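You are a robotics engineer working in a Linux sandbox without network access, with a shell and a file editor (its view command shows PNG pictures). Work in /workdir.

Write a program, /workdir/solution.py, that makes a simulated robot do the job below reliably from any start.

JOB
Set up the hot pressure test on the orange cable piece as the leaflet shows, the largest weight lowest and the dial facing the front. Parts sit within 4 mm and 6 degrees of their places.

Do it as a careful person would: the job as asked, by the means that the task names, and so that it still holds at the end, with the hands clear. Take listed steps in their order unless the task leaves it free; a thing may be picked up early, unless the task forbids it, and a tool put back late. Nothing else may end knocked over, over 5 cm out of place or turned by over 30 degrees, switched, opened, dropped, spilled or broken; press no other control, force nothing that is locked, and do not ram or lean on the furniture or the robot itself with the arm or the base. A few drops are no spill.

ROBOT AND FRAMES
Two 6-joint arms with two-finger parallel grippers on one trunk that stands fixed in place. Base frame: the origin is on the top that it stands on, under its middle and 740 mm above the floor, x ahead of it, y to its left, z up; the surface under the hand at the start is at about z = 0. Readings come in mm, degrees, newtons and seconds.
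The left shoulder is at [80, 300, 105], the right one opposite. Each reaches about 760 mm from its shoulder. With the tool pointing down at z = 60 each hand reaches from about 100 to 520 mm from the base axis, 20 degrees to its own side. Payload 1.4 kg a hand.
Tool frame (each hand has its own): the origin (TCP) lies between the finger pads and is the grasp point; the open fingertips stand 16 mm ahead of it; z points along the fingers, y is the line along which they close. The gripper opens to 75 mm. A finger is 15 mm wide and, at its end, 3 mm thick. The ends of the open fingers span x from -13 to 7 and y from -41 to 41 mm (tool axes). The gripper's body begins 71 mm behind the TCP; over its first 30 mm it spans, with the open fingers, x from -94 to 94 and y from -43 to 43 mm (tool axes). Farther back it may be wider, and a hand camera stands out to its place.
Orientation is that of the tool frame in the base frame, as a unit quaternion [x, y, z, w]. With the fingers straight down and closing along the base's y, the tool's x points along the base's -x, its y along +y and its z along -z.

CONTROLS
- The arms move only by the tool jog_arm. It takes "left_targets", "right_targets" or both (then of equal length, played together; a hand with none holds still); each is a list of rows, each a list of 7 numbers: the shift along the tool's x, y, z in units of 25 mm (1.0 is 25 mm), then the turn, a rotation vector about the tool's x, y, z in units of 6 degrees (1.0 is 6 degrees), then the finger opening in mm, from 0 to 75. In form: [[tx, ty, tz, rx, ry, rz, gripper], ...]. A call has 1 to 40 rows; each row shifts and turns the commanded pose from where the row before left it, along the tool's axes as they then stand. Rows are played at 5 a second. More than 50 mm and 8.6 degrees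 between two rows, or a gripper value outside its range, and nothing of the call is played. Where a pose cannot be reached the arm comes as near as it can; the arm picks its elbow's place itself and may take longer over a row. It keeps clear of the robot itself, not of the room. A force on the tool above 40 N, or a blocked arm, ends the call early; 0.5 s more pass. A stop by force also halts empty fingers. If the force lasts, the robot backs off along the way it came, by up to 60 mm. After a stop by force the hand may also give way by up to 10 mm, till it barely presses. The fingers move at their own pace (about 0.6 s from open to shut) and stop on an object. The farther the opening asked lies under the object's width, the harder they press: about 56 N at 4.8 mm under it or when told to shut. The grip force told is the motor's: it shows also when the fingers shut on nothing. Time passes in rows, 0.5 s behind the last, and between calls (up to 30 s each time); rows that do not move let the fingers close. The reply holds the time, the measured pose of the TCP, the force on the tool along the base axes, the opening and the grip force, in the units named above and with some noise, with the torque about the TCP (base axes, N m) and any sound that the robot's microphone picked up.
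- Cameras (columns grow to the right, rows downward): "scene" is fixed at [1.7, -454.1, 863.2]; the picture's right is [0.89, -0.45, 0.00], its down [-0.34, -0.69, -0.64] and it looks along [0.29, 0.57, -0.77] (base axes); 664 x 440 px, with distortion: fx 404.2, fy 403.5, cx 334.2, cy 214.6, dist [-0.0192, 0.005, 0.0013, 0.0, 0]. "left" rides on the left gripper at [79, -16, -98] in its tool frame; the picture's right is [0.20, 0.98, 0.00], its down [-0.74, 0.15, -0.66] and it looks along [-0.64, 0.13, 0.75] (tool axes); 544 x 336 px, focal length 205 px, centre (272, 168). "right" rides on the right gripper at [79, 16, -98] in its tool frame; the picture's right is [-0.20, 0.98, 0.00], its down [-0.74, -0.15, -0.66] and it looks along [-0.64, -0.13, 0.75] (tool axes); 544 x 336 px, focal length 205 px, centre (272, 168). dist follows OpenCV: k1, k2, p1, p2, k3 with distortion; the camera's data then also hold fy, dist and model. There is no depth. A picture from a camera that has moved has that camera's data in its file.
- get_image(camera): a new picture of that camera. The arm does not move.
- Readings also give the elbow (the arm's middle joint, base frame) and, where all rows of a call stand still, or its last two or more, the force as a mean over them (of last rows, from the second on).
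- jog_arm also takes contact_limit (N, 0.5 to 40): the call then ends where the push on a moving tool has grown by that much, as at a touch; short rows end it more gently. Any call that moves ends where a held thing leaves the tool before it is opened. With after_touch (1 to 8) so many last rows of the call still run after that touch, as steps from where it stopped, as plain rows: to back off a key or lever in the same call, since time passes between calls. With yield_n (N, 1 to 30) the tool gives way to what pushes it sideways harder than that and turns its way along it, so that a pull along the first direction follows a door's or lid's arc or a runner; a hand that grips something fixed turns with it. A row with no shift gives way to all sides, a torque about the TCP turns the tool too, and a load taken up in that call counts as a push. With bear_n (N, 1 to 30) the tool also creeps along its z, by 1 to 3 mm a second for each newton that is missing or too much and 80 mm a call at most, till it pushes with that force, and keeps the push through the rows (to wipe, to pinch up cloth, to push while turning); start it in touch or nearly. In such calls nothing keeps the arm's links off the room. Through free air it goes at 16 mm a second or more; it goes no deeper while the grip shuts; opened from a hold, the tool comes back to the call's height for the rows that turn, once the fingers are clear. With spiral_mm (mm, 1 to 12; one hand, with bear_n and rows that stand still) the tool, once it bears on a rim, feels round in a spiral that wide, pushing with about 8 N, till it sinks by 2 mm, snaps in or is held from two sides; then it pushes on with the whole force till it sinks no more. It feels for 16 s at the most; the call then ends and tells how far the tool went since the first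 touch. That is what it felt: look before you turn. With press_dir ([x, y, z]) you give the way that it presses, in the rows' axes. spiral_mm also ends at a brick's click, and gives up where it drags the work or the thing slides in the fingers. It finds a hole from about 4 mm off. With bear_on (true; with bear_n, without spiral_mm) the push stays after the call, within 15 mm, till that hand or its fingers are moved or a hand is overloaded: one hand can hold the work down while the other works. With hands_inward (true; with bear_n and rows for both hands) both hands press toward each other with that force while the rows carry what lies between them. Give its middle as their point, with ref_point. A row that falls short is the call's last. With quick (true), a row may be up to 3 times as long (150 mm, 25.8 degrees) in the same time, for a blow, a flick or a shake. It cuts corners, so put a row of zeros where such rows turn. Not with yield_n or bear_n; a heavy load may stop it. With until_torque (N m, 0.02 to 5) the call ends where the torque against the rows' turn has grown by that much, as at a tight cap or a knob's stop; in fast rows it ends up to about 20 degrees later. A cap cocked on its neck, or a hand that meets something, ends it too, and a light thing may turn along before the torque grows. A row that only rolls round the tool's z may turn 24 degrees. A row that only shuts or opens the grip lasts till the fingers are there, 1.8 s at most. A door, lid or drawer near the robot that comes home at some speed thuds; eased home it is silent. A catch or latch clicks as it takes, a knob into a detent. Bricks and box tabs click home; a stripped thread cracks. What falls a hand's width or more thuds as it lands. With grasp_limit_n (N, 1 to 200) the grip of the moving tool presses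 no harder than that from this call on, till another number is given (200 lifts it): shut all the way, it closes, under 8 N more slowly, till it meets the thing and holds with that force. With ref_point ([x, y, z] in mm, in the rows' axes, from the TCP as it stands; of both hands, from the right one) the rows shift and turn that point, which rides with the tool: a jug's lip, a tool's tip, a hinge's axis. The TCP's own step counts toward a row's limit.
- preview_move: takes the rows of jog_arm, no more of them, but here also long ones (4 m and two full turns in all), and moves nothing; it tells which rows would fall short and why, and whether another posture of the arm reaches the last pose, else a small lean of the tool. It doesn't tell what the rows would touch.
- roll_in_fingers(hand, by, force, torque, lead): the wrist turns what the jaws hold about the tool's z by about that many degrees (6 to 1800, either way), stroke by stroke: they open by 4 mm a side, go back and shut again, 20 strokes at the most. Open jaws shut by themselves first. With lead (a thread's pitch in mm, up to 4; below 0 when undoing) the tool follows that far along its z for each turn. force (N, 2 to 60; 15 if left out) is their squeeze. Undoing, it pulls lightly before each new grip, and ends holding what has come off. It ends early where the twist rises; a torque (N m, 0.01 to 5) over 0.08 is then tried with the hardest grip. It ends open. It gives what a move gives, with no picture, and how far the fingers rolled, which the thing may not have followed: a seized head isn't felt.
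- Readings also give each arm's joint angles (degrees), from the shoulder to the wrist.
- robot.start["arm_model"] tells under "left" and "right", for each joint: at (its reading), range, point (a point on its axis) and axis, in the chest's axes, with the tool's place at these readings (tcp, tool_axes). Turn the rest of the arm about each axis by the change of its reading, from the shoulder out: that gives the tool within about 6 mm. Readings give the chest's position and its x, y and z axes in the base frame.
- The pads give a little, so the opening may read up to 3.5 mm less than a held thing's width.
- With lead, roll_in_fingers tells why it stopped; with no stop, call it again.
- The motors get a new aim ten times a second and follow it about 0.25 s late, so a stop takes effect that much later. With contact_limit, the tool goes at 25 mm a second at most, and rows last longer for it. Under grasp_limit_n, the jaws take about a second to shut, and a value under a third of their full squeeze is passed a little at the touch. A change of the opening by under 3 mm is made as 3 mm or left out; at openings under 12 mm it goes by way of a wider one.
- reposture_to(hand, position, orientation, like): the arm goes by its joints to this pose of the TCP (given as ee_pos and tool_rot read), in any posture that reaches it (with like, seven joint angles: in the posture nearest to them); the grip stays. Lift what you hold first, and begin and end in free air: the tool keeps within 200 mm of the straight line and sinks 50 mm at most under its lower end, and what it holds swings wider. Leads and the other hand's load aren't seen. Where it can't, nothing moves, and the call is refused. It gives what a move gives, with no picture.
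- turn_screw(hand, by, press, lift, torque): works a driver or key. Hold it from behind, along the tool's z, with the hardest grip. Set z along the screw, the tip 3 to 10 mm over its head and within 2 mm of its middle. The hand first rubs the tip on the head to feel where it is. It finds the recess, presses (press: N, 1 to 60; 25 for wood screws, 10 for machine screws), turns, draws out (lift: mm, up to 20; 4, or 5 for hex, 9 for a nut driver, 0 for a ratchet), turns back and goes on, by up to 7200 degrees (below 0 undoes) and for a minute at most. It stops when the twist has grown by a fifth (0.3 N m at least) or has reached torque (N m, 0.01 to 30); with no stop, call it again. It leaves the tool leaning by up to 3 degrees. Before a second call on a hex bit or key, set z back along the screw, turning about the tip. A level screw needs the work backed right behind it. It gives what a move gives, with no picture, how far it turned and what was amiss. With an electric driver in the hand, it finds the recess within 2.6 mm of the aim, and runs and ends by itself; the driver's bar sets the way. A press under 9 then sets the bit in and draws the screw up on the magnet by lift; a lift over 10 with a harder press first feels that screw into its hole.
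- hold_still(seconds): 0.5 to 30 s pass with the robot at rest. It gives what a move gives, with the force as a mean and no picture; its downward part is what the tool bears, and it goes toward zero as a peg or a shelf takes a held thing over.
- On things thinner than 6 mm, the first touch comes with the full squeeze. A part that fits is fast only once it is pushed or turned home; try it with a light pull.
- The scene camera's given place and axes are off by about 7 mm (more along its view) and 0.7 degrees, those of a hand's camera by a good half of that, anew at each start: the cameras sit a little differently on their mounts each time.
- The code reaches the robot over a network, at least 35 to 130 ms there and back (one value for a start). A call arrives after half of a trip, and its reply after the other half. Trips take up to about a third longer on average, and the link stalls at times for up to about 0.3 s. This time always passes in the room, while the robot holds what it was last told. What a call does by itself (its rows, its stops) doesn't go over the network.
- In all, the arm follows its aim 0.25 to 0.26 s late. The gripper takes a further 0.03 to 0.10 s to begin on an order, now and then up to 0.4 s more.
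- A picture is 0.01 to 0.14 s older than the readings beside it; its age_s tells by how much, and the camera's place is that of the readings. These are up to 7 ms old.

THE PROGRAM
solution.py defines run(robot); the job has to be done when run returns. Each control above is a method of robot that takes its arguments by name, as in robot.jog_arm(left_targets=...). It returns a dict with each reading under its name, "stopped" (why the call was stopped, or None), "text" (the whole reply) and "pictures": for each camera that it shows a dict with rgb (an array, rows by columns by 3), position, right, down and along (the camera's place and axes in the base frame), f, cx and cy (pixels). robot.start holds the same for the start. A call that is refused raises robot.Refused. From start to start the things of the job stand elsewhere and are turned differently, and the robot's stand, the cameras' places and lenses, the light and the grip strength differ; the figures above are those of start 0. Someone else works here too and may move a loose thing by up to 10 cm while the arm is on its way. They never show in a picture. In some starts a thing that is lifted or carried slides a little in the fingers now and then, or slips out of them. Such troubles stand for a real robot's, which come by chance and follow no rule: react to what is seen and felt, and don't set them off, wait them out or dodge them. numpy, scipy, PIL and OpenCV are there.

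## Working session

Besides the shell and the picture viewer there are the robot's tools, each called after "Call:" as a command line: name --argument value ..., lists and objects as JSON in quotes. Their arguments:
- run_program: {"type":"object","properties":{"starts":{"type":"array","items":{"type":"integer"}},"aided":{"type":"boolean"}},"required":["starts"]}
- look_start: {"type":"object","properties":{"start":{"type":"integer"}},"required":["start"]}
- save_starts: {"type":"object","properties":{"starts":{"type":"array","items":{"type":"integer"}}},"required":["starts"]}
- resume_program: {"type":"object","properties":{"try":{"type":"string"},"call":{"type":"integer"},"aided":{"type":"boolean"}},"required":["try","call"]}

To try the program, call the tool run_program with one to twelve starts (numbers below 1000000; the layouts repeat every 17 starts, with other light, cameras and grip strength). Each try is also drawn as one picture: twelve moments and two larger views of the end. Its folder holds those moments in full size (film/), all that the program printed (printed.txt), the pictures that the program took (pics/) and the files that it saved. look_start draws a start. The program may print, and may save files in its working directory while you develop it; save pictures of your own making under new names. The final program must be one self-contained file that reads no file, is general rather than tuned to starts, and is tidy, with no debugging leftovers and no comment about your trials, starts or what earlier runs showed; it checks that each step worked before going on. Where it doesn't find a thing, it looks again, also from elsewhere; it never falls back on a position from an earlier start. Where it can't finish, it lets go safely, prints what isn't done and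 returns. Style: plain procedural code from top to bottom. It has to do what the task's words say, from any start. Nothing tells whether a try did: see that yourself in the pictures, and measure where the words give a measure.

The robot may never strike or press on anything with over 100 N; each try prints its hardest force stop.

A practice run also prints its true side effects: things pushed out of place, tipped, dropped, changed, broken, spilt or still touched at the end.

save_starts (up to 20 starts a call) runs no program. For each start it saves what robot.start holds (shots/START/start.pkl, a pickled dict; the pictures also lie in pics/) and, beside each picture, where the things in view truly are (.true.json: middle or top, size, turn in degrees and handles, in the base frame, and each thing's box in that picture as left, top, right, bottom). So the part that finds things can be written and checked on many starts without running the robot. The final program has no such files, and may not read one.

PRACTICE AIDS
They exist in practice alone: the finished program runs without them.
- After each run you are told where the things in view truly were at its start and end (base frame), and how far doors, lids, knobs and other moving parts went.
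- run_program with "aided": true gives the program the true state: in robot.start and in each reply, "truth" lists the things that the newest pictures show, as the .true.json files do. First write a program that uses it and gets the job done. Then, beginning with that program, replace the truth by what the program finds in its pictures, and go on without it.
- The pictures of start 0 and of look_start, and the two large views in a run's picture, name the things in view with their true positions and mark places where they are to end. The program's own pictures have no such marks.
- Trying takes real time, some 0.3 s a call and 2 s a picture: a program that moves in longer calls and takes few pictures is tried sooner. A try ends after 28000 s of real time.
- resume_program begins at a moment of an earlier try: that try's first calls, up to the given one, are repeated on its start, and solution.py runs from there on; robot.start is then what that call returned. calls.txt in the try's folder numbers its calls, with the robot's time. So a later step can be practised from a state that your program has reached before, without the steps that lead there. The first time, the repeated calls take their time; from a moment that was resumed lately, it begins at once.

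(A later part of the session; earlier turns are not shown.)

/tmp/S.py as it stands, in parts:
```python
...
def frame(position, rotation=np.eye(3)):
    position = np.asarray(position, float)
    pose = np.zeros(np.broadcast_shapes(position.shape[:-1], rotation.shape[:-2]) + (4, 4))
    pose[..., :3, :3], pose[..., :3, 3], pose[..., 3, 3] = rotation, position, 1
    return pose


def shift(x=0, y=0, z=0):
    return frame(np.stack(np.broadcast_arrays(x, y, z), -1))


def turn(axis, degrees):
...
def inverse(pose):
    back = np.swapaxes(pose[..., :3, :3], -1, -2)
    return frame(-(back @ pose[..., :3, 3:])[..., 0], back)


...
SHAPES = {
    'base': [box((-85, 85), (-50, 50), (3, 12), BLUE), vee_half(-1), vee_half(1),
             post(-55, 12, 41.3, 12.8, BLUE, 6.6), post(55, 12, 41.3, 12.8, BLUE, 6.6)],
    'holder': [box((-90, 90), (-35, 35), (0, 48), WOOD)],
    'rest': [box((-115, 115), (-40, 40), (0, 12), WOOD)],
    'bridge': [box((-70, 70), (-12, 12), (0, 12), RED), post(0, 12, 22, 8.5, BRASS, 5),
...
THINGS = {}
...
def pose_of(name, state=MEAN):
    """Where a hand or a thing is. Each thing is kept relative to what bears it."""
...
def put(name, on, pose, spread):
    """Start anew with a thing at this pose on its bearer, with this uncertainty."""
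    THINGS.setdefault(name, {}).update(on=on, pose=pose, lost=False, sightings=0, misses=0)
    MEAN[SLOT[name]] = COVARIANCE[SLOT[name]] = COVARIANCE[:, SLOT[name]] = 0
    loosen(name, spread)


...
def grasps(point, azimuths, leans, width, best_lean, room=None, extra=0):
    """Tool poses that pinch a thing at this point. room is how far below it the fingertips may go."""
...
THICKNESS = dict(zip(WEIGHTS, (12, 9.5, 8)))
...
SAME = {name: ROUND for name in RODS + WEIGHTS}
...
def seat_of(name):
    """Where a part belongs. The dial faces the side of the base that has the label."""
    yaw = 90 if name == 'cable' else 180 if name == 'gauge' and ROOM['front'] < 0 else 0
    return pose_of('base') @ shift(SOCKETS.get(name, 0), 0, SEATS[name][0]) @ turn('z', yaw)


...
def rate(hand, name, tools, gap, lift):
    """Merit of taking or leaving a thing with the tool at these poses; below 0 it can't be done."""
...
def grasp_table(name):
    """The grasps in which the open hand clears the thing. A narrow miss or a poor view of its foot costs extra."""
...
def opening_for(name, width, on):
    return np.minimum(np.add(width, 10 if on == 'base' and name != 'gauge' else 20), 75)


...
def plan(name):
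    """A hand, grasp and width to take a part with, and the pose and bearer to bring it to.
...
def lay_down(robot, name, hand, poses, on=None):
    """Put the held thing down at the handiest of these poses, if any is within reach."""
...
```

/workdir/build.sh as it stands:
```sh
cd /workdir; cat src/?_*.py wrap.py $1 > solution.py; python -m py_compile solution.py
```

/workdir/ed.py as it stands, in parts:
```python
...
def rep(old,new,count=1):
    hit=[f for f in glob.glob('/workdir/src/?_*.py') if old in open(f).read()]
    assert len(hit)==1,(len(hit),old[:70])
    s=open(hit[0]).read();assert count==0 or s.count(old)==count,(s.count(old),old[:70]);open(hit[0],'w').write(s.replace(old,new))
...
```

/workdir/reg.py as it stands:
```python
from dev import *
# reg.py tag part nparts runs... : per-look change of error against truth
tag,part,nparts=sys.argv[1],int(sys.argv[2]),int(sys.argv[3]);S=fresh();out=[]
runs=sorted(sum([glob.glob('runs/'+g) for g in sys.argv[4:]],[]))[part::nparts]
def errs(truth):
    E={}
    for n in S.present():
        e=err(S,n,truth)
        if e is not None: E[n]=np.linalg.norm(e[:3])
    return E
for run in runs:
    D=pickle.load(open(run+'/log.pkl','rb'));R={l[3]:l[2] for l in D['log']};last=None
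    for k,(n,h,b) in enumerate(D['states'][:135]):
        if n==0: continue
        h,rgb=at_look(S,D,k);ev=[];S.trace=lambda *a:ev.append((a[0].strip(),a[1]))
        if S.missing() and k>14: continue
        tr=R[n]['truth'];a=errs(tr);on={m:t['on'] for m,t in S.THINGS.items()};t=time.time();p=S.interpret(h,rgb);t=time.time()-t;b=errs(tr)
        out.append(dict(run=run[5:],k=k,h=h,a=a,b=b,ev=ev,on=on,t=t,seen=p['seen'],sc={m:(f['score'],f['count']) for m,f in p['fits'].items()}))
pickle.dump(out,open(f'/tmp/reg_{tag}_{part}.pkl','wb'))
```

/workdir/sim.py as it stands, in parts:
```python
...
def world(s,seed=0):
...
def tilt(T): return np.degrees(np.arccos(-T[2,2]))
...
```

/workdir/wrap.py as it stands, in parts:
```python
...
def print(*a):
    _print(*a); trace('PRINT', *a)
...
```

```bash
cd /workdir; sed -n 1,330p src/d_job.py
```

```text
# ---------------------------------------------------------------- grasps and seats

def grasps(point, azimuths, leans, width, best_lean, room=None, extra=0):
    """Tool poses that pinch a thing at this point. room is how far below it the fingertips may go."""
    table = []
    for azimuth in azimuths:
        for lean in leans:
            cos, sin = np.cos(np.radians(lean)), np.sin(np.radians(lean))
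            depths, aside = (0, 5, 9, 12.5), 0
            if room is not None:
                aside = np.clip(lean / 8, -3, 3)
                depths = [max(16.5 + ((6.5 - abs(aside)) * abs(sin) - room) / cos, 0)]
            for depth in depths:
                pose = shift(*point) @ turn('z', azimuth) @ turn('y', -lean) @ DOWN @ shift(-aside, 0, -depth)
                table.append((pose, width, extra + ((lean - best_lean) / 25) ** 2 + 0.3 * depth * (room is None)))
    return table


def from_the_side(height):
    """Grasps of a level bar at this height by its upper and lower faces, for when it has fallen over."""
    return [(shift(x, 0, height) @ turn('x', 90) @ pose, width, cost) for x in (-30, 30)
            for pose, width, cost in grasps((0, 0, 0), [0, 180], range(-30, 31, 15), 12, 0, 9, 24)]


ROUND, HALVES = turn('z', np.arange(0, 360, 15)), turn('z', np.array([0, 180]))
THICKNESS = dict(zip(WEIGHTS, (12, 9.5, 8)))
GRASPS = {
    'cable': [grasp for x in (-39, 39) for grasp in grasps((x, 0, 0), [0], range(-30, 61, 15), 22, 15)],
    'yoke': grasps((0, 0, 60), range(0, 180, 15), range(-105, 106, 15), 10, 20) + from_the_side(18),
    'bridge': grasps((0, 0, 6), [0], range(-45, 46, 9), 24, 10, 5)
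    + grasps((0, 0, 17), range(0, 180, 15), range(-36, 37, 9), 17, 10, 4, 4) + from_the_side(6),
    'gauge': grasps((0, 0, 21), [-90, 90], range(-130, 131, 10), 53, 50)
    + grasps((0, 0, 21), [0, 180], range(0, 101, 10), 20, 50)
    + [(shift(z=21) @ turn('y', skew) @ pose, width, cost) for skew in (-55, -30, 30, 55)
       for pose, width, cost in grasps((0, 0, 0), [-90, 90], (65, 90, 115), 53, 90, extra=12)],
}
GRASPS.update({name: grasps((0, 0, 100), [0], range(-110, 111, 10), 12, 20)
               + grasps((0, 0, 75), [0], range(40, 111, 10), 12, 20) for name in RODS})
GRASPS.update({name: grasps((0, 0, THICKNESS[name] / 2), [0], range(-30, 41, 5), width, 5, THICKNESS[name] / 2 - 1)
               for name, width in zip(WEIGHTS, (52, 42, 32))})
# The turns that leave a thing as it was.
SAME = {name: ROUND for name in RODS + WEIGHTS}
SAME.update(yoke=HALVES, bridge=HALVES, gauge=ROUND[:1],
            cable=(HALVES[:, None] @ turn('x', np.arange(0, 360, 15))).reshape(-1, 4, 4))
# In the leaflet's order: the height of each part's seat, and how far above it the part first meets its guides.
SEATS = {'outer rod': (14.5, 27), 'inner rod': (14.5, 27), 'cable': (45.6, 9), 'yoke': (56.5, 106.5),
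         'large weight': (80, 51), 'medium weight': (92, 39), 'small weight': (101.7, 29.5),
         'bridge': (149, 18), 'gauge': (185, 40)}
GUIDES = dict(zip(SEATS, ['base'] * 3 + [RODS[0]] + ['yoke'] * 3 + [RODS[0], 'bridge']))
SOCKETS = {}


def seat_of(name):
    """Where a part belongs. The dial faces the side of the base that has the label."""
    yaw = 90 if name == 'cable' else 180 if name == 'gauge' and ROOM['front'] < 0 else 0
    return pose_of('base') @ shift(SOCKETS.get(name, 0), 0, SEATS[name][0]) @ turn('z', yaw)


def foot_of(name, pose):
    """The point of a part at this pose that goes into its guides first."""
    return pose[:3] @ [0, 0, -54 * (name == 'gauge'), 1]


def mouth_of(name):
    """Where a part has to be as it first meets what guides it."""
    pose = seat_of(name) @ shift(z=SEATS[name][1])
    if name in ('yoke', 'bridge'):
        tops = np.array([pose_of(rod)[:3] @ [0, 0, 153, 1] for rod in RODS])
        x, y, _ = (tops[1] - tops[0]) @ pose[:3, :3]
        pose = frame(tops.mean(0), pose[:3, :3]) @ turn('z', np.degrees(np.arctan(y / x)))
        return pose @ shift(z=-4.5 if name == 'yoke' else -0.5)
    if name in WEIGHTS:
        return frame(pose_of('yoke')[:3] @ [0, 0, 74.5, 1], pose[:3, :3])
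    if name == 'gauge':
        return frame(pose_of('bridge')[:3] @ [0, 0, 22, 1], pose[:3, :3]) @ shift(z=54)
    return pose


def most_like(name, pose, model):
    """Of the poses in which a thing is just as in this one, the one that is turned most like the model."""
    spins = SAME[name]
    if len(spins) > 2:
        spins = (HALVES[:, None] @ turn('x' if name == 'cable' else 'z', np.arange(360))).reshape(-1, 4, 4)
    return (pose @ spins)[np.linalg.norm(step_between(model, pose @ spins)[:, 3:], axis=1).argmin()]


def seated(name):
    """Whether a part was seen to stand in its place. Guides leave less play than the camera's error."""
    if name not in present() or THINGS[name]['on'] != 'base':
        return False
    off = step_between(most_like(name, seat_of(name), pose_of(name)), pose_of(name))
    trace('seated?', name, off)  # dev
    return (np.hypot(*off[:2]) < (3 if name == 'cable' else 4.5) and off[2] < 4.5
            and np.hypot(*off[3:5]) < 6 and abs(off[5]) < 3)


# ---------------------------------------------------------------- planning

# Postures in which something went wrong, to be shunned from then on.
SETBACKS = {hand: np.zeros((0, 6)) for hand in SIDE}
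# The points of a hand that are the first to meet the top.
OUTPOSTS = np.array([[x, y, z] for x, z in ((0, 16), (-94, -66), (95, -98)) for y in (-16, 16)], float)


def note_setback(hand, tool):
    SETBACKS[hand] = np.vstack([SETBACKS[hand], np.nan_to_num(angles_for(hand, tool))])


def rate(hand, name, tools, gap, lift):
    """Merit of taking or leaving a thing with the tool at these poses; below 0 it can't be done."""
    shape = tools.shape[:-2]
    tools, gap = tools.reshape(-1, 4, 4), np.broadcast_to(gap, shape).ravel()
    merit = np.full(len(tools), -99.)
    rows = np.flatnonzero((tools[:, 2, 2] < 0.2) & (carry(tools, OUTPOSTS)[..., 2].min(1) > -5))
    rows = rows[joint_room(angles_for(hand, tools[rows])) > 1]
    if not len(rows):
        return merit.reshape(shape)
    q = angles_for(hand, np.stack([tools[rows] @ shift(z=-back) for back in (0, 20, 45)]
                                  + [shift(z=lift * share) @ tools[rows] for share in (0.5, 1)], 1))
    room = joint_room(q).min(1) + 6 * (THINGS[name]['on'] == hand)
    for width in np.unique(gap):
        able = np.flatnonzero((gap[rows] == width) & (room > 1))
        for some in (able[k:k + 400] for k in range(0, len(able), 400)):
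            clear = clearance(hand, q[some].reshape(-1, 6), width, [name, OTHER[hand]]).reshape(-1, 5)
            clear = (clear - [0, 1, 2, 2, 2]).min(1)
            strain = np.maximum(55 - q[some, :, 2].min(1), 0) / 8 + np.abs(q[some, 0, 4]) / 30
            ease = 30 - 60 / np.clip(clear, 2.5, 30) - strain - 12 / np.minimum(room[some], 12)
            setbacks = (np.abs(q[some, :1] - SETBACKS[hand]).max(2) < 14).sum(1)
            merit[rows[some]] = np.where(clear > 2.5, np.maximum(ease, 0.1) - 9 * setbacks, clear - 10)
    return merit.reshape(shape)


@cache
def grasp_table(name):
    """The grasps in which the open hand clears the thing. A narrow miss or a poor view of its foot costs extra."""
    table = []
    for grasp, width, cost in GRASPS[name]:
        balls = hand_balls('left', min(width + 20, 75))
        points = carry(grasp @ shift(z=-np.array([0, 20, 45])), balls[:, :3])
        room = (np.min([distance(solid, points) for solid in SHAPES[name]], 0) - balls[:, 3]).min()
        _, along, depth = foot_of(name, inverse(grasp @ camera_seat('left')))
        if room > (0.5 if name == 'bridge' else 4):
            table.append((grasp, width, cost + 3 * max(4 - room, 0) + 10 * ramp(abs(along) / max(depth, 1), 0.5, 0.8)))
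    return table


def lift_of(name, on, pose):
    """How far a thing at this pose has to go straight up to be free of this bearer."""
    if on == 'base':
        return seat_of(name)[2, 3] + SEATS[name][1] + 12 - pose[2, 3]
    return 52 if on == 'holder' else 30


def opening_for(name, width, on):
    return np.minimum(np.add(width, 10 if on == 'base' and name != 'gauge' else 20), 75)


def rate_grasps(hand, name, poses, on, tools, widths, costs):
    """Merit of each of these grasps, for the thing at each of these poses."""
    merit = rate(hand, name, poses[:, None] @ np.array(tools), opening_for(name, widths, on), lift_of(name, on, poses[0]))
    return np.where(merit > 0, 30 + merit - np.array(costs) / 2, -999)


def ways_to_hold(name, pose, on, handicap=0):
    """The ways to hold a thing at this pose, each with its merit, hand, tool pose in the thing and width."""
    tools, widths, costs = zip(*grasp_table(name))
    ways = []
    for hand in SIDE:
        merit = rate_grasps(hand, name, pose @ SAME[name], on, tools, widths, costs)
        ways += [dict(merit=merit[:, k].max() - handicap, hand=hand, grasp=SAME[name][merit[:, k].argmax()] @ tools[k],
                      width=widths[k], cost=costs[k], pose=pose) for k in np.flatnonzero(merit.max(0) > 0)]
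    return ways


def best_ways(name, ways, poses, on):
    """For each pose, the best of these ways to hold a thing that serves there too: merit, index and spin."""
    spins = SAME[name]
    merit = np.full((len(poses) * len(spins), len(ways) + 1), -999.)
    for hand in SIDE:
        own = [k for k, way in enumerate(ways) if way['hand'] == hand]
        if own:
            there, *grasps = ([ways[k][key] for k in own] for key in ('merit', 'grasp', 'width', 'cost'))
            merit[:, own] = there + rate_grasps(hand, name, (poses[:, None] @ spins).reshape(-1, 4, 4), on, *grasps)
    merit = merit.reshape(len(poses), -1)
    spin, index = np.divmod(merit.argmax(1), len(ways) + 1)
    return merit.max(1), index, spins[spin]


def free_poses(name, hands=tuple(SIDE)):
    """Poses in which a thing can be laid down on clear green top, at spots spread over these arms' reach."""
    room = np.min([ROOM['space'] - 25, FOOT_DISTANCE - 100, np.hypot(GRID[..., 0] + 20, GRID[..., 1]) - 70], 0)
    for other in set(THINGS) - {name}:
        local = carry(inverse(pose_of(other)), GRID + [0, 0, 8])
        room = np.min([room] + [distance(solid, local) for solid in SHAPES[other]], 0)
    ends = corners(SHAPES[name])
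    middle = (ends.min(0) + ends.max(0)) / 2
    reach = np.min([np.linalg.norm(GRID - arm_foot(hand)[:3, 3], axis=2) for hand in hands], 0)
    merit = np.minimum(room - np.linalg.norm(ends - middle, axis=1).max(), 57) - 0.075 * np.abs(reach - 300)
    usable = (reach < 430) & (room > 35) & (cv2.blur(np.float32(ROOM['green'] > 0), (9, 9)) > 0.6)
    lies = {'yoke': LIES[name][1:], 'gauge': LIES[name], 'cable': LIES[name][1:]}.get(name, LIES[name][:1])
    poses = [np.zeros((0, 4, 4))]
    while usable.any() and len(poses) < 10 * len(lies):
        spot = GRID[usable][merit[usable].argmax()]
        for lie in lies:
            lie = frame(-(lie[:3] @ [*middle, 1]) * [1, 1, 0]) @ lie
            poses.append(frame(spot) @ ROUND[::24 if name in WEIGHTS else 2] @ lie)
        usable &= np.linalg.norm(GRID - spot, axis=2) > 110
    poses = np.vstack(poses)
    return poses[room[cells_of(carry(poses, ends))].min(1) > 15]


def assorted(ways):
    """The best few ways of each hand, and some of the others."""
    hands = [sorted((way for way in ways if way['hand'] == hand), key=lambda way: -way['merit']) for hand in SIDE]
    return [way for own in hands for way in own[:3] + own[3::len(own) // 12 + 1]]


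def ways_to_finish(name):
    """The ways to hold a part in its seat. If need be, a weight slides the last bit by itself, and the gauge
    goes in askew and is turned from there."""
    ways = ways_to_hold(name, seat_of(name), 'base')
    if name in WEIGHTS:
        ways += ways_to_hold(name, shift(z=9) @ seat_of(name), 'base', 12)
    if name == 'gauge':
        askew = seat_of(name) @ ROUND[2:-1]
        for pose, merit in zip(askew, best_ways(name, assorted(ways), askew, 'base')[0]):
            if merit > 0:
                ways += ways_to_hold(name, pose, 'base', 18 + max(105 - merit, 0))
    return ways


def plan(name):
    """A hand, grasp and width to take a part with, and the pose and bearer to bring it to.

    That is its seat if one grasp serves well at both ends, and else a place on the top to grasp it anew."""
    pose, on, finals, step = pose_of(name), THINGS[name]['on'], ways_to_finish(name), None
    (best,), (index,), (spin,) = best_ways(name, finals, pose[None], on)
    trace('direct', name, len(finals), best)  # dev
    if best > 0:
        way = finals[index]
        step = way['hand'], spin @ way['grasp'], way['width'], way['pose'], 'base'
    if best < 80 and finals and len(poses := free_poses(name)):
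        ways = assorted(ways_to_hold(name, pose, on))
        there, choice, _ = best_ways(name, ways, poses, None)
        onward = best_ways(name, assorted(finals), poses, None)[0]
        halfway = np.random.uniform(20, 25, len(poses)) + 10 * ramp(np.linalg.norm(poses[:, :3, 3] - MIDDLE, axis=1), 500, 0)
        shaky = (name == 'yoke') & (poses[:, 2, 2] > 0.5)
        merit = np.minimum(there, np.maximum(onward, halfway)) * (1 - 0.3 * shaky)
        k = (merit + 0.2 * np.maximum(there, onward)).argmax()
        trace('via', there[k], onward[k], poses[k][:3, 3])  # dev
        if merit[k] > max(best, 0) + 15:
            way = ways[choice[k]]
            step = way['hand'], way['grasp'], way['width'], poses[k], None
    return step


# ---------------------------------------------------------------- handling

def attach(name, on, pose, spread, pivot):
    """Put a thing on a new bearer. Its spread holds for shifts along and turns about the pivot's axes."""
    put(name, on, pose, np.zeros(6))
    slopes = step_between(pose, pivot @ nudge(0.01 * np.diag(spread)) @ inverse(pivot) @ pose) / 0.01
    COVARIANCE[SLOT[name], SLOT[name]] = slopes.T @ slopes


def backed_off(hand, tool, gap, ignore):
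    """The tool drawn back along its z as far as is free, up to 75 mm."""
    poses = tool @ shift(z=-np.arange(20, 76, 5))
    q = angles_for(hand, poses)
    free = joint_room(q) > 1
    free[free] = clearance(hand, q[free], gap, ignore) > 3
    return poses[max(np.append(free, False).argmin() - 1, 0)]


def find(robot, name):
    """See to it that a thing's place is known: look where it was last, then everywhere, and ever more leniently."""
    for leniency in (0, 0.08, 0.16):
        if name in present():
            break
        ROOM.update(unseen=np.ones(HOME.shape), leniency=leniency)
        if name in THINGS:
            near = np.linalg.norm(GRID - pose_of(name)[:3, 3] * [1, 1, 0], axis=2)
            explore(robot, [name], ramp(near, 260, 40) ** 2, 5)
        ROOM['dropped'] |= not explore(robot, [name], WITHIN_REACH, 8)
    ROOM['leniency'] = 0
    return name in present()


def approach(robot, name, hand, grasp):
    """Bring the open fingers round a thing. False if it is not where it was, or they don't get there."""
    planned = pose_of(name)
    for final in (False, True):
        look(robot, hand)
        pose = most_like(name, pose_of(name), planned)
        trace('pick', name, 'off', step_between(planned, pose), 'to go', step_between(pose_of(hand), pose @ grasp))  # dev
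        off = step_between(planned @ grasp, pose @ grasp)
        if not (final or name in present()) or np.linalg.norm(off[:3]) > 12 or np.linalg.norm(off[3:]) > 12:
            return False
        if not (final or slide(robot, hand, pose @ grasp @ shift(z=-20))) or settle(robot, hand, pose @ grasp, 1.3) > 4:
            note_setback(hand, planned @ grasp)
            return False
    return True


def pick(robot, name, hand, grasp, width):
    """Grasp a thing. False if the fingers don't get hold of it."""
    planned, opening = pose_of(name) @ grasp, opening_for(name, width, THINGS[name]['on'])
    above = backed_off(hand, planned, opening, [OTHER[hand]])
    grip(robot, hand, opening)
    if not go(robot, hand, angles_for(hand, above)):
        note_setback(hand, planned)
        return False
    if approach(robot, name, hand, grasp):
        in_hand = inverse(pose_of(hand)) @ pose_of(name)
        grip(robot, hand, 0)
        trace('gap', ARMS[hand]['gap'], width)  # dev
        if width - 5 < ARMS[hand]['gap'] < width + 2.5:
            attach(name, hand, in_hand, [1.2, 1.5, 1.2, 2, 3, 2], np.eye(4))
            ARMS[hand]['hold'] = ARMS[hand]['gap']
            return True
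        grip(robot, hand, min(max(opening, ARMS[hand]['gap'] + 10), 75))
        note_setback(hand, planned)
        THINGS[name]['lost'] = True
    slide(robot, hand, above)
    return False


def holds(robot, name, hand):
```

```bash
cd /workdir; sed -n 330,640p src/d_job.py
```

```text
def holds(robot, name, hand):
    """Whether the thing is still in the fingers. If it has just slipped out, note where to look for it."""
    if THINGS[name]['on'] != hand:
        return False
    if ARMS[hand]['gap'] < ARMS[hand]['hold'] - 2:
        grip(robot, hand, 0)
        loosen(name, stray_spread(name))
        ARMS[hand]['hold'] = ARMS[hand]['gap']
    if ARMS[hand]['gap'] > 3.5:
        return True
    print(f'The {name} slipped out of the fingers.')
    pose, seat = pose_of(name), seat_of(name)
    if np.hypot(*(pose - seat)[:2, 3]) < 6:
        put(name, 'base', inverse(pose_of('base')) @ frame(seat[:3, 3], pose[:3, :3]), [1.5, 1.5, 3, 2, 2, 5])
    else:
        lies = np.vstack([turn('z', np.arange(360)) @ lie for lie in LIES[name][name == 'yoke':]])
        lie = lies[np.linalg.norm(step_between(pose, lies)[:, 3:], axis=1).argmin()]
        put(name, None, frame(pose[:3, 3] * [1, 1, 0]) @ lie, lying_spread(name))
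    THINGS[name]['lost'] = ROOM['dropped'] = True
    slide(robot, hand, backed_off(hand, pose_of(hand), 0, [name]))
    grip(robot, hand, 75 if clearance(hand, ARMS[hand]['q'][None], 75, [name])[0] > 10 else 20)
    look(robot, hand)
    return False


def let_go(robot, name, hand, on, pose, spread):
    """Ease the push, open the fingers, draw the hand back and see where the thing has stayed."""
    follow(robot, hand, [ARMS[hand]['q']], free=False)
    grip(robot, hand, opening_for(name, ARMS[hand]['gap'] + 1, on))
    pose = inverse(pose_of(on)) @ pose
    attach(name, on, pose, spread, frame(pose[:3, 3]))
    slide(robot, hand, backed_off(hand, pose_of(hand), ARMS[hand]['gap'], [name]))
    if look(robot, hand)['seen'].get(name) is False:
        THINGS[name]['lost'] = True
    if name == 'gauge' and on == 'base':
        check_dial(robot, hand)


def tool_for(name, hand, pose):
    """The tool's pose that brings the held thing to this one."""
    return pose @ inverse(pose_of(name)) @ pose_of(hand)


def bring(robot, name, hand, pose):
    """Carry the held thing to this pose."""
    goal = np.clip(angles_for(hand, tool_for(name, hand, pose)), LOWEST + 2, HIGHEST - 2)
    arrived = go(robot, hand, goal)
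    if not holds(robot, name, hand):
        return False
    loosen(name, 0.3 * stray_spread(name))
    return arrived


def line_up(robot, name, hand, spin, eyes):
    """Line the held part up just over its guides, by these hands' cameras."""
    for up, tolerance, looks in ((10, 1.5, eyes[:-1]), (4, 0.6, eyes)):
        for eye in looks:
            look(robot, eye)
        off = step_between(mouth_of(name) @ spin, pose_of(name))
        trace('over', off)  # dev
        if 'base' not in present() or THINGS[name]['misses'] > 1 or np.hypot(*off[:2]) > 30 or off[2] < 0:
            return False
        tool = tool_for(name, hand, shift(z=up) @ mouth_of(name) @ spin)
        if settle(robot, hand, tool, tolerance, foot_of(name, inverse(pose_of(hand)) @ pose_of(name))) > 4 * tolerance:
            note_setback(hand, tool_for(name, hand, seat_of(name) @ spin))
            return False
    return True


def lower(robot, name, hand, pose, slack):
    """Lower the held thing to within slack of this pose. Friction holds a stretched arm back by several
    millimetres, so aim deeper until the thing gets there or the hand bears down on something."""
    deeper = 0
    for _ in range(4):
        moving = slide(robot, hand, tool_for(name, hand, shift(z=-deeper) @ pose), 4, free=False)
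        lag = pose_of(name)[2, 3] - pose[2, 3]
        trace('   lag', step_between(pose, pose_of(name))[:3], ARMS[hand]['force'])  # dev
        if not moving or lag < slack or ARMS[hand]['force'][2] > 4.5 or deeper + lag > 24:
            break
        deeper += min(lag, 6)
    return moving and lag < slack


def sink(robot, name, hand, spin, eyes, short):
    """Lower the lined-up part down its guides, to so far short of its seat. True if it can be let go."""
    way = mouth_of(name)[2, 3] - seat_of(name)[2, 3]
    for depth in np.arange(15, way - short - 6, 24):
        pose = moved(mouth_of(name), step_between(mouth_of(name), seat_of(name)) * depth / way) @ spin
        if not lower(robot, name, hand, pose, 5):
            return False
        if depth == 15 and len(eyes) > 1:
            look(robot, eyes[0])
            trace('   entered', foot_of(name, pose_of(name)) - foot_of(name, pose))  # dev
            if np.hypot(*(foot_of(name, pose_of(name)) - foot_of(name, pose))[:2]) > 5:
                return False
    for _ in range(2):
        lower(robot, name, hand, shift(z=short - 1) @ seat_of(name) @ spin, 2.5)
        for eye in eyes:
            look(robot, eye)
        off = foot_of(name, pose_of(name)) - foot_of(name, seat_of(name))
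        trace('down', step_between(seat_of(name) @ spin, pose_of(name)), ARMS[hand]['force'])  # dev
        if off[2] < np.clip(way / 3, 3.5, 13):
            return np.hypot(*off[:2]) < 7
    return False


def lift_to(robot, name, hand, height):
    """Lift the held thing straight up until it is seen at this height, even if it slides in the fingers."""
    for _ in range(3):
        if pose_of(name)[2, 3] > height - 6 or not holds(robot, name, hand):
            break
        slide(robot, hand, shift(z=height - pose_of(name)[2, 3]) @ pose_of(hand), free=False)
        if holds(robot, name, hand):
            look(robot, hand)


def insert(robot, name, hand, goal):
    """Put the held part down its guides to the goal, turned in the handiest way, and let go of it."""
    short, aside = goal[2, 3] - seat_of(name)[2, 3], np.zeros(2)
    spins = frame([0, 0, 0], (inverse(seat_of(name)) @ goal)[:3, :3]) @ SAME[name]
    for attempt in range(7):
        if not (holds(robot, name, hand) and find(robot, 'base')) or THINGS[name]['misses'] > 3:
            return
        tools = tool_for(name, hand, shift(z=short) @ seat_of(name) @ spins)
        merit = rate(hand, name, tools, ARMS[hand]['gap'] + 10, lift_of(name, 'base', goal))
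        spin = shift(*aside) @ spins[merit.argmax()]
        trace('insert', name, 'merit', merit.max(), aside)  # dev
        if merit.max() < -9:
            return
        if not bring(robot, name, hand, shift(z=24) @ mouth_of(name) @ spin):
            note_setback(hand, tools[merit.argmax()])
            continue
        in_view = look(robot, hand)['seen'].get(GUIDES[name]) and name != 'gauge'
        watched = (attempt or not in_view) and second_view(robot, hand, foot_of(name, mouth_of(name)))
        eyes = [OTHER[hand], hand] if watched else [hand]
        down = line_up(robot, name, hand, spin, eyes) and sink(robot, name, hand, spin, eyes, short)
        for part in borne_by('base'):
            loosen(part, [0.4, 0.4, 0.2, 0.4, 0.4, 0.3])
        if not holds(robot, name, hand):
            return
        if down:
            pose = shift(z=seat_of(name)[2, 3] - pose_of(name)[2, 3]) @ pose_of(name)
            let_go(robot, name, hand, 'base', pose, [1.5, 1.5, 2, 1.5, 1.5, 2])
            return
        print(f'The {name} did not go in.')
        drift = (foot_of(name, inverse(mouth_of(name)) @ pose_of(name)))[:2] - aside
        aside = -drift * min(0.6, 1.5 / np.hypot(*drift)) + np.random.normal(0, 0.7 * (attempt > 1), 2)
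        loosen(name, 0.5 * stray_spread(name))
        lift_to(robot, name, hand, mouth_of(name)[2, 3] + 20)
    note_setback(hand, tools[merit.argmax()])


def turn_gauge(robot, hand, goal):
    """Turn the held gauge about its stem in the bush, until its dial faces as at the goal, and let go of it."""
    foot = pose_of('gauge')[:3, 3]
    for _ in range(3):
        arc = straight(frame(foot, pose_of('gauge')[:3, :3]), frame(foot, goal[:3, :3]), spin=2)
        path = angles_for(hand, tool_for('gauge', hand, arc))
        if joint_room(path).min() < 0 or not follow(robot, hand, path, free=False):
            note_setback(hand, pose_of(hand))
            break
        look(robot, hand)
        trace('turned', step_between(goal, pose_of('gauge')))  # dev
        if abs(step_between(goal, pose_of('gauge'))[5]) < 1.5:
            break
    let_go(robot, 'gauge', hand, 'base', pose_of('gauge'), [1, 1, 1, 1, 1, 3])


def lay_down(robot, name, hand, poses, on=None):
    """Put the held thing down at the handiest of these poses, if any is within reach."""
    poses = (poses[:, None] @ SAME[name]).reshape(-1, 4, 4)
    for _ in range(3):
        if not (len(poses) and holds(robot, name, hand)):
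            return
        lift = lift_of(name, on, poses[0])
        merit = rate(hand, name, tool_for(name, hand, poses), ARMS[hand]['gap'] + 10, lift)
        pose = poses[merit.argmax()]
        trace('lay', name, merit.max(), pose[:3, 3])  # dev
        if merit.max() < -9:
            return
        local = inverse(pose_of(on)) @ pose
        if bring(robot, name, hand, shift(z=lift + 10) @ pose):
            look(robot, hand)
            pose, foot = pose_of(on) @ local, (inverse(pose_of(hand)) @ pose_of(name))[:3, 3]
            if settle(robot, hand, tool_for(name, hand, shift(z=47 if on else 10) @ pose), 1.2, foot) < (3 if on else 8):
                if not on or lower(robot, name, hand, shift(z=29) @ pose, 5):
                    lower(robot, name, hand, shift(z=-3) @ pose, 1.5)
            if holds(robot, name, hand) and pose_of(name)[2, 3] < pose[2, 3] + 8:
                let_go(robot, name, hand, on, pose, np.minimum(lying_spread(name), 4))
                return
        if holds(robot, name, hand):
            note_setback(hand, tool_for(name, hand, pose))
            lift_to(robot, name, hand, pose[2, 3] + lift)


def set_aside(robot, name, hand):
    """Free a hand of its load on any clear spot. If the fingers are in the way, it stands on an edge and tips over."""
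    for tilt in (0, 15, 40, 70):
        if THINGS[name]['on'] == hand:
            poses = free_poses(name, [hand])
            if tilt:
                tilts = ROUND[::6] @ turn('x', tilt) @ inverse(ROUND[::6])
                poses = frame(poses[::3, None, :3, 3], tilts[:, :3, :3] @ poses[::3, None, :3, :3]).reshape(-1, 4, 4)
                poses[:, 2, 3] -= carry(poses, corners(SHAPES[name]))[..., 2].min(1)
                ROOM['dropped'] = True
            lay_down(robot, name, hand, poses)


# ---------------------------------------------------------------- the job

def survey(robot):
    """Raise both hands and look round until all things and the base's front are known."""
    set_up(robot.start)
    for hand in SIDE:
        interpret(hand, robot.start['pictures'][hand]['rgb'])
    for hand in SIDE:
        rise(robot, hand)
        look(robot, hand)
    explore(robot, NAMES, WITHIN_REACH, 25)
    for last in (False, False, True):
        for name in present():
            if THINGS[name]['sightings'] < 2:
                view(robot, name)
                THINGS[name]['lost'] |= last and THINGS[name]['sightings'] < 2
    explore(robot, NAMES, WITHIN_REACH, 10)
    trace('found', missing(), ROOM['front'])  # dev
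    if not all(find(robot, name) for name in ('base', *RODS)):
        return False
    for _ in range(6):
        if abs(ROOM['front']) < 8:
            view(robot, 'base')
    return True


def order_of_work():
    """The leaflet's order. The rod that is the easier to take comes first and gets the farther socket."""
    rods = sorted(RODS, key=lambda rod: -max(
        (way['merit'] for way in ways_to_hold(rod, pose_of(rod), THINGS[rod]['on'])), default=0))
    nearer = 55 if (inverse(pose_of('base')) @ pose_of(rods[0]))[0, 3] > 0 else -55
    SOCKETS.update(zip(rods, (-nearer, nearer)))
    return rods + [name for name in SEATS if name not in RODS]


def view(robot, name):
    """Look at a thing from a new place."""
    ROOM['unseen'][:] = 1
    explore(robot, [None], ramp(np.linalg.norm(GRID - pose_of(name)[:3, 3] * [1, 1, 0], axis=2), 130, 60), 1)


def move_part(robot, name, hand, grasp, width, goal, on):
    """Carry out one step of a plan. A part that can't be got to its goal is put back."""
    bearer, from_seat = THINGS[name]['on'], inverse(seat_of(name)) @ goal
    if not pick(robot, name, hand, grasp, width):
        return
    origin, goal = pose_of(name), seat_of(name) @ from_seat if on else goal
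    if name == 'gauge' and on == 'base' and np.linalg.norm(step_between(goal, origin)[:3]) < 6:
        turn_gauge(robot, hand, goal)
        return
    lift_to(robot, name, hand, origin[2, 3] + lift_of(name, bearer, origin))
    if on == 'base':
        insert(robot, name, hand, goal)
    else:
        lay_down(robot, name, hand, goal[None])
    if bearer != 'base':
        lay_down(robot, name, hand, origin[None], bearer)
    set_aside(robot, name, hand)


def mount(robot, name):
    """Get one part into its place, grasping it anew as often as that takes."""
    for attempt in range(20):
        hand = THINGS.get(name, {}).get('on')
        if attempt % 6 == 5 and name in present() and hand is None:
            forget(name)
        if hand in ARMS:
            THINGS[name]['misses'] = 0
            insert(robot, name, hand, seat_of(name))
            set_aside(robot, name, hand)
        elif not (find(robot, 'base') and find(robot, name)) or seated(name):
            break
        elif step := plan(name):
            trace('plan', name, step[0], step[2], step[4], 'lean', np.degrees(np.arccos(-(pose_of(name) @ step[1])[2, 2])))  # dev
            move_part(robot, name, *step)
        else:
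            view(robot, name)
    return seated(name)


def run(robot):
    try:
        if survey(robot) and all(mount(robot, name) for name in order_of_work()):
            view(robot, 'base')
    except robot.Refused as refusal:
        print('The robot refused a call:', refusal)
    for hand in SIDE:
        for name in borne_by(hand):
            set_aside(robot, name, hand)
        travel(robot, hand, TUCKED + [25 * SIDE[hand], 0, 0, 0, 0, 0])
    left = [name for name in SEATS if not seated(name)]
    print('Not done: ' + ', '.join(left) + ' not in place.' if left else 'The test is set up.')
```

```bash
cd /workdir; cat ed.py; cat sim.py; cat drops.py; cat wrap.py
```

```text
import glob
def rep(old,new,count=1):
    hit=[f for f in glob.glob('/workdir/src/?_*.py') if old in open(f).read()]
    assert len(hit)==1,(len(hit),old[:70])
    s=open(hit[0]).read();assert count==0 or s.count(old)==count,(s.count(old),old[:70]);open(hit[0],'w').write(s.replace(old,new))
def func(name,new):
    import re
    for f in glob.glob('/workdir/src/?_*.py'):
        s=open(f).read();m=re.search(r'^def '+name+r'\(.*?(?=\n\n\n|\n*\Z)',s,re.S|re.M)
        if m: open(f,'w').write(s[:m.start()]+new.strip('\n')+s[m.end():] if new.strip() else s[:m.start()]+s[m.end():].lstrip('\n'));return
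    raise KeyError(name)
from dev import *
def world(s,seed=0):
    S=fresh();st=pickle.load(open(f'shots/{s}/start.pkl','rb'));S.set_up(st);T=truth_of(s);rnd=np.random.default_rng(seed)
    for n in S.NAMES:
        if n in S.RODS:
            continue
        ts=[t for t in T if t['name']==TN[n]]
        if not ts: print('no',n);continue
        t=ts[0];lie=np.eye(4)
        if n=='gauge': lie=S.turn('x',-90 if s!=3 else 90)
        if n=='yoke': lie=S.turn('x',t['tilt'])
        R=S.turn('z',t['yaw']+(180*rnd.integers(2) if n=='gauge' else 0))@lie;e=S.corners(S.SHAPES[n]);c=(e.min(0)+e.max(0))/2
        p=np.array(t['centre'],float)-R[:3,:3]@c
        if n in('rest','base'): p[2]=0
        S.put(n,None,S.frame(p)@R,np.zeros(6))
    for n,x in zip(S.RODS,(-60,-10)): S.put(n,'holder',S.shift(x,0,6),np.zeros(6))
    G=S.GRID;blocked=np.zeros(G.shape[:2],bool)
    for t in T:
        if t['name']=='leaflet':
            L=S.carry(S.inverse(S.frame([*t['centre'][:2],0])@S.turn('z',t['yaw'])),G);blocked|=((abs(L[...,0])<220)&(L[...,1]>-96))|(L[...,1]>130)
    blocked|=(G[...,0]<-60)
    S.ROOM['space']=10*(S.distance_transform_edt(~blocked)-S.distance_transform_edt(blocked));S.ROOM['front']=1;S.ROOM['green']=1.*~blocked
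    for h in S.SIDE: S.ARMS[h]['q']=S.TUCKED+0
    S.ORDER=S.order_of_work()
    return S
def tilt(T): return np.degrees(np.arccos(-T[2,2]))
if __name__=='__main__':
  for s in map(int,sys.argv[1].split(',')):
    S=world(s,int(sys.argv[2]) if len(sys.argv)>2 else 0);out=[];t0=time.time();tr=[];S.trace=lambda *a:tr.append(a)
    for n in S.ORDER:
        if n not in S.THINGS: continue
        o=n[:3]+':'
        for it in range(4):
            tr.clear();p=S.plan(n)
            if p is None: o+='-----(%d)'%tr[0][2];break
            h,g,w,goal,on=p;final=on=='base' and np.allclose(goal,S.seat_of(n))
            o+='%s%s%.0f/%.0f%s'%(h[0],'' if final else '>seat' if on else '>top',tr[0][3] if tr[0][3]>0 else 0,tilt(goal@g),'B' if w==17 else '')
            if final: break
            o+=',';S.put(n,on,S.inverse(S.pose_of(on))@goal,np.zeros(6))
        out.append(o)
        S.put(n,'base',S.inverse(S.pose_of('base'))@S.seat_of(n),np.zeros(6))
    print(s,' '.join(out),'%.0fs'%(time.time()-t0),flush=True)


# dev: open the fingers during lifts, to exercise the recovery
import random as _random
DROPPED = {}
class Dropper(Logged):
    def jog_arm(s, **k):
        h = 'left' if 'left_targets' in k else 'right'; rows = k[h + '_targets']; call = Logged.__getattr__(s, 'jog_arm')
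        for name in borne_by(h):
            if name not in DROPPED:
                DROPPED[name] = (pose_of(h)[:3, 3], _random.choice([25, 30, 35, 50, 75, 110]) if _random.random() < 0.55 else 1e9)
            p0, d = DROPPED[name]; T = pose_of(h)
            for i, r in enumerate(rows):
                T = T @ nudge(np.array(r[:6]) * ROW_UNITS)
                if np.linalg.norm(T[:3, 3] - p0) > d + 4:
                    DROPPED[name] = (p0, 1e9); g = min(ARMS[h]['gap'] + 8, 75); trace('INJECT', name, d)
                    r = dict(call(**{h + '_targets': rows[:i + 1] + [[0] * 7] + [[0] * 6 + [g]] * 3 + [[0] * 7] * 4}))
                    r['stopped'] = 'injected'
                    if r[h + '_finger_gap'] > 3.5: trace('   still held', r[h + '_finger_gap'])
                    return r
        return call(**k)
def run(robot):
    try:
        _run(Dropper(robot))
    except Exception:
        print(traceback.format_exc())
    finally:
        trace('end')
        pickle.dump(dict(start=dict(robot.start), log=LOG, states=STATES, final=state()), open('log.pkl', 'wb'))


# ================================================================ dev wrapper
import pickle, time, traceback
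np.set_printoptions(precision=1, suppress=True, linewidth=200)
LOG = []; NCALL = [0]; T0 = time.time(); TRUTH = {}; TRACE = open('trace.txt', 'w'); _print = print
def print(*a):
    _print(*a); trace('PRINT', *a)
def trace(*a):
    _print('[%d %.0fs]' % (NCALL[0], time.process_time()), *[round(float(x), 2) if isinstance(x, (float, np.floating)) else x for x in a], flush=True, file=TRACE)
def state():
    return pickle.dumps(dict(MEAN=MEAN, COVARIANCE=COVARIANCE.astype(np.float64), ARMS=ARMS, THINGS=THINGS, SOCKETS=SOCKETS, ROOM={k: (v.astype(np.float16) if isinstance(v, np.ndarray) else v) for k, v in ROOM.items()}))
class Logged:
    def __init__(s, r): s.r = r; s.start = r.start; s.Refused = r.Refused
    def __getattr__(s, n):
        f = getattr(s.r, n)
        def g(**k):
            r = f(**k); NCALL[0] += 1
            LOG.append((n, k, dict(r), NCALL[0]))
            return r
        return g
_run, _interpret = run, interpret
STATES = []
def interpret(hand, rgb):
    import zlib
    STATES.append((NCALL[0], hand, zlib.compress(state(), 1)))
    p = _interpret(hand, rgb)
    if DEBUG: trace('   look', len(STATES) - 1, hand[0], ' '.join('%s%s%.0f/%d' % (n[:3], {True: '+', False: '-', None: '?'}[v], 100 * p['fits'][n]['score'], p['fits'][n]['count']) for n, v in p['seen'].items() if n in p['fits'] and (v is not None or p['fits'][n]['count'] > 14)))
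    return p
DEBUG = True
def run(robot):
    try:
        _run(Logged(robot))
    except Exception:
        print(traceback.format_exc())
    finally:
        trace('end')
        pickle.dump(dict(start=dict(robot.start), log=LOG, states=STATES, final=state()), open('log.pkl', 'wb'))
```

```bash
cd /workdir; cat > e.py <<'EOF'
from ed import *
rep('''THICKNESS[name] / 2 - 1)
               for name, width''','''THICKNESS[name] / 2 - 1)
               + grasps((0, 0, THICKNESS[name] / 2), [0], (60, 85, 110), width, 60, extra=24)[::2]
               for name, width''')
rep('''        if merit[k] > max(best, 0) + 15:
            way = ways[choice[k]]
''','''        if merit[k] > max(best, 0) + 15 or (ways and not step):
            way = ways[choice[k]] if there[k] > 0 else max(ways, key=lambda way: way['merit'])
''')
rep('''    if bearer != 'base':
        lay_down(robot, name, hand, origin[None], bearer)''','''    if bearer != 'base' and (on or bearer):
        lay_down(robot, name, hand, origin[None], bearer)''')
EOF
python e.py; cat > t21.py <<'EOF'
from sim import *
for s in (0,4,5,10,13):
  for n,lie in (('large weight',None),('small weight',None),('gauge',None)):
    S=world(s);tr=[];S.trace=lambda *a:tr.append(a)
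    for m in S.ORDER:
        if m==n: break
        if m in S.THINGS: S.put(m,'base',S.inverse(S.pose_of('base'))@S.seat_of(m),np.zeros(6))
    p0=S.pose_of(n)[:3,3]*[1,1,0];o=''
    for yaw in (0,60,130):
        lie=S.shift(z=19.6)@S.turn('y',71) if n=='gauge' else S.shift(z=S.SHAPES[n][0]['radius'])@S.turn('x',90)
        S.put(n,None,S.frame(p0)@S.turn('z',yaw)@lie,np.zeros(6));tr.clear();t0=time.time()
        p=S.plan(n)
        if p is None: o+=' none';continue
        h,g,w,goal,on=p
        o+=' | %s %s d%.0f pick%.0f put%.0f %s %.0fs'%(h[0],on,tr[0][3],tilt(S.pose_of(n)@g),tilt(goal@g),np.round(tr[1][1:3]) if len(tr)>1 else '',time.time()-t0)
    print(s,n,o,flush=True)
EOF
export OMP_NUM_THREADS=1; timeout 560 python t21.py
```

```text
0 large weight  | r base d52 pick41 put60 [-958.  101.] 3s | r base d67 pick30 put60 [-957.  101.] 3s | l base d65 pick33 put60 [-956.  101.] 4s
0 small weight  none | r base d66 pick30 put60 [-959.  101.] 2s | r base d66 pick30 put60 [-959.  101.] 2s
0 gauge  | l base d102 pick1 put70  2s none none
4 large weight  | l None d-956 pick5 put85 [-956.   91.] 2s | r base d52 pick41 put60 [-957.   91.] 2s | l base d67 pick30 put60 [-957.   91.] 2s
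4 small weight  | l base d65 pick30 put60 [-958.   98.] 2s | r base d66 pick30 put60 [-958.   98.] 2s | l base d66 pick30 put60 [-958.   98.] 2s
4 gauge  | r base d81 pick1 put70  4s | r base d81 pick1 put70  3s | r base d81 pick1 put70  3s
5 large weight  | r None d-950 pick5 put85 [-956.   99.] 1s | r None d-950 pick5 put85 [-956.   99.] 2s | r None d-950 pick5 put85 [-957.   99.] 2s
5 small weight  | r None d-949 pick5 put85 [-958.  100.] 2s | r None d-949 pick5 put85 [-958.  100.] 2s | r None d-949 pick5 put85 [-958.  100.] 2s
5 gauge  | r None d-946 pick9 put90 [-949.   73.] 2s | r None d-946 pick11 put90 [-947.   73.] 1s | r None d-946 pick1 put90 [-948.   73.] 2s
10 large weight  | l None d-949 pick5 put85 [-956.  100.] 3s | r base d65 pick30 put60 [-956.  100.] 2s | l None d-949 pick5 put85 [-957.  100.] 2s
10 small weight  | r base d65 pick30 put60 [-958.  101.] 2s | r base d65 pick30 put60 [-958.  101.] 2s | r base d64 pick5 put85 [-958.  101.] 3s
10 gauge  | l base d70 pick19 put90 [-950.   91.] 3s | l base d69 pick19 put90 [-952.   91.] 4s | l base d85 pick41 put30  2s
13 large weight  | r base d68 pick30 put60 [-957.  101.] 3s | r base d67 pick30 put60 [-957.  101.] 3s | r base d68 pick30 put60 [-956.  101.] 4s
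13 small weight  | r base d66 pick30 put60 [-958.  101.] 4s | r base d59 pick5 put85 [-958.  101.] 3s | r base d66 pick30 put60 [-958.  101.] 3s
13 gauge  | l base d94 pick19 put90  3s | r base d75 pick9 put80 [-954.   77.] 5s | r base d89 pick31 put40  3s
```

```bash
cd /workdir; cat > t21.py <<'EOF'
from sim import *
s=0
for n,yaw in (('small weight',0),('gauge',60),('gauge',130)):
    S=world(s);tr=[];S.trace=lambda *a:tr.append(a)
    for m in S.ORDER:
        if m==n: break
        if m in S.THINGS: S.put(m,'base',S.inverse(S.pose_of('base'))@S.seat_of(m),np.zeros(6))
    p0=S.pose_of(n)[:3,3]*[1,1,0];print(n,p0,{m:S.pose_of(m)[:2,3].round().tolist() for m in S.THINGS if S.THINGS[m]['on'] is None})
    lie=S.shift(z=19.6)@S.turn('y',71) if n=='gauge' else S.shift(z=S.SHAPES[n][0]['radius'])@S.turn('x',90)
    pose=S.frame(p0)@S.turn('z',yaw)@lie
    S.put(n,None,pose,np.zeros(6))
    tools,widths,costs=zip(*S.grasp_table(n))
    for h in S.SIDE:
        m=S.rate(h,n,(pose@S.SAME[n])[:,None]@np.array(tools),S.opening_for(n,widths,None),30)
        print(h,np.sort(m.ravel())[::-1][:6])
EOF
export OMP_NUM_THREADS=1; timeout 560 python t21.py
```

```text
small weight [ 140. -208.    0.] {'base': [300.0, 80.0], 'holder': [373.0, 396.0], 'rest': [423.0, -215.0], 'bridge': [153.0, 290.0], 'small weight': [140.0, -208.0], 'gauge': [394.0, 265.0]}
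left [ -8.21 -10.28 -12.5  -30.21 -32.4  -44.85]
right [ -9.25 -13.87 -17.53 -21.43 -26.5  -26.55]
gauge [394. 265.   0.] {'base': [300.0, 80.0], 'holder': [373.0, 396.0], 'rest': [423.0, -215.0], 'gauge': [394.0, 265.0]}
left [ -9.44  -9.46  -9.52  -9.77  -9.98 -10.  ]
right [-99. -99. -99. -99. -99. -99.]
gauge [394. 265.   0.] {'base': [300.0, 80.0], 'holder': [373.0, 396.0], 'rest': [423.0, -215.0], 'gauge': [394.0, 265.0]}
left [-21.41 -21.53 -24.84 -26.1  -26.94 -28.74]
right [-31.71 -56.39 -56.67 -56.99 -57.39 -99.  ]
```

```bash
cd /workdir; cat > e.py <<'EOF'
from ed import *
rep('[0], (60, 85, 110), width, 60, extra=24)[::2]','[0], (-85, 60, 85, 110), width, 60, extra=24)[::2]')
rep('[0, 180], range(0, 101, 10), 20, 50)','[0, 180], (-90, -70, -50, *range(0, 101, 10)), 20, 50)')
EOF
python e.py; export OMP_NUM_THREADS=1; timeout 560 python t21.py; timeout 400 python sim.py 0,4,5,10,13
```

```text
small weight [ 140. -208.    0.] {'base': [300.0, 80.0], 'holder': [373.0, 396.0], 'rest': [423.0, -215.0], 'bridge': [153.0, 290.0], 'small weight': [140.0, -208.0], 'gauge': [394.0, 265.0]}
left [ -8.21 -10.28 -12.5  -30.21 -32.4  -44.85]
right [ 17.62  -9.21  -9.25 -11.8  -13.84 -13.87]
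gauge [394. 265.   0.] {'base': [300.0, 80.0], 'holder': [373.0, 396.0], 'rest': [423.0, -215.0], 'gauge': [394.0, 265.0]}
left [-9.36 -9.44 -9.46 -9.52 -9.77 -9.98]
right [-99. -99. -99. -99. -99. -99.]
gauge [394. 265.   0.] {'base': [300.0, 80.0], 'holder': [373.0, 396.0], 'rest': [423.0, -215.0], 'gauge': [394.0, 265.0]}
left [17.86 17.84 17.73 17.73  7.02  3.49]
right [-31.71 -56.39 -56.67 -56.99 -57.39 -99.  ]
0 inn:l111/20 out:l114/10 cab:r100/45 yok:l109/30 lar:l101/15 med:l101/10 sma:l98/35 bri:l90/36B gau:l89/90 22s
4 inn:r107/50 out:r99/60 cab:r98/15 yok:l87/60 lar:r91/30 med:l95/40 sma:r98/40 bri:l>top0/36B,l103/36B gau:l69/69 14s
5 inn:r106/10 out:r113/20 cab:r99/15 yok:r>top0/22,r106/45 lar:r99/15 med:r87/0 sma:r100/15 bri:r84/27B gau:l>seat70/60,l100/80 18s
10 inn:l111/10 out:l114/10 cab:l91/30 yok:l109/30 lar:l100/15 med:l101/10 sma:l100/30 bri:l97/18B gau:l81/69 12s
13 out:l108/40 inn:l114/20 cab:r100/45 yok:r107/30 lar:r100/15 med:r101/10 sma:r101/15 bri:l105/36B gau:r85/69 13s
```

```bash
cd /workdir; for i in $(seq 56); do pgrep -f reg.py >/dev/null || break; sleep 10; done; cat /tmp/reg_new.txt | tail -40; python regs.py old,new
```

```text
new 1741 t0.86 {'bad base': 4, 'bad held': 4, 'bad top': 58, 'good base': 10, 'good held': 29, 'good top': 110, 'kept base': 50, 'kept held': 48, 'kept top': 564, 'lost ok': 8, 'lost wrongly': 48, 'new': 159, 'newbad': np.int64(6), 'strays': 152} {'top': (6376, 6.562), 'held': (864, 6.136), 'base': (2820, 6.112)}
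019/34:3r res top 5>9 | 019/34:3r cab top 6>11 | 019/34:5l res top 6>11 | 019/34:5l cab top 8>12 | 019/34:48r cab top 11>17 | 019/34:80r bas top 7>28 | 019/34:80r cab base 6>28 | 019/34:80r yok base 7>28 | 019/34:80r out base 5>29 | 019/34:80r inn base 8>28 | 019/39:3r res top 12>24 | 019/39:13r med top 3>8 | 019/44:4l yok top 3>8 | 020/52:2l bri top 2>18 | 020/52:5l bas top 4>9 | 020/52:5l hol top 6>12 | 020/52:5l bri top 3>8 | 020/52:5l gau top 18>25 | 020/52:5l out top 7>13 | 020/52:5l inn top 7>13 | 020/54:62r bas top 8>12 | 020/54:73l yok top 5>19 | 020/54:92l out held 6>34 | 020/54:118r res top 8>39 | 020/56:3r res top 10>14 | 020/58:20l gau top 7>22 | 020/58:122r gau held 6>15 | 020/60:54l out held 5>10 | 019/36:4l hol top 12>22 | 019/36:4l cab top 9>14 | 019/36:4l gau top 4>10 | 019/36:4l out top 15>25 | 019/36:4l inn top 12>23 | 019/36:7r bri top 13>17 | 019/36:13l bas top 13>18 | 019/36:13l gau top 9>17 | 019/36:16l hol top 14>23 | 019/36:16l inn top 13>23 | 019/36:32l gau top 11>33 | 019/43:36r cab held 4>8 | 020/51:2l gau top 2>7 | 020/51:3r cab top 5>11 | 020/51:5l res top 9>13 | 020/51:5l cab top 11>15 | 020/51:6l bri top 2>8 | 020/55:75r med top 6>11 | 020/55:83l med top 4>10 | 020/57:2l bri top 2>6 | 020/57:3r res top 2>7 | 020/57:3r cab top 3>9 | 020/57:4r res top 7>14 | 020/57:4r cab top 9>14 | 020/57:4r yok top 5>12 | 020/59:5l hol top 11>19 | 020/59:5l cab top 2>20 | 020/59:5l yok top 8>18 | 020/59:5l med top 7>11 | 020/59:5l out top 12>18 | 020/59:5l inn top 11>18 | 020/61:5r hol top 6>12 | 020/61:5r bri top 6>11 | 020/61:5r yok top 3>10 | 020/61:5r gau top 5>12 | 020/61:5r out top 6>12 | 020/61:5r inn top 7>13 | 020/61:41l yok top 5>20
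old 1741 t0.63 {'bad base': 21, 'bad held': 12, 'bad top': 71, 'good base': 8, 'good held': 29, 'good top': 102, 'kept base': 48, 'kept held': 48, 'kept top': 553, 'lost ok': 13, 'lost wrongly': 46, 'new': 163, 'newbad': np.int64(5), 'strays': 195} {'top': (6426, 6.563), 'held': (862, 6.161), 'base': (2761, 6.128)}
new 1741 t0.86 {'bad base': 4, 'bad held': 4, 'bad top': 58, 'good base': 10, 'good held': 29, 'good top': 110, 'kept base': 50, 'kept held': 48, 'kept top': 564, 'lost ok': 8, 'lost wrongly': 48, 'new': 159, 'newbad': np.int64(6), 'strays': 152} {'top': (6376, 6.562), 'held': (864, 6.136), 'base': (2820, 6.112)}
```

```bash
cd /workdir; rm -rf src_021; cp -r src src_021; bash build.sh
```

```text
(no output)
```

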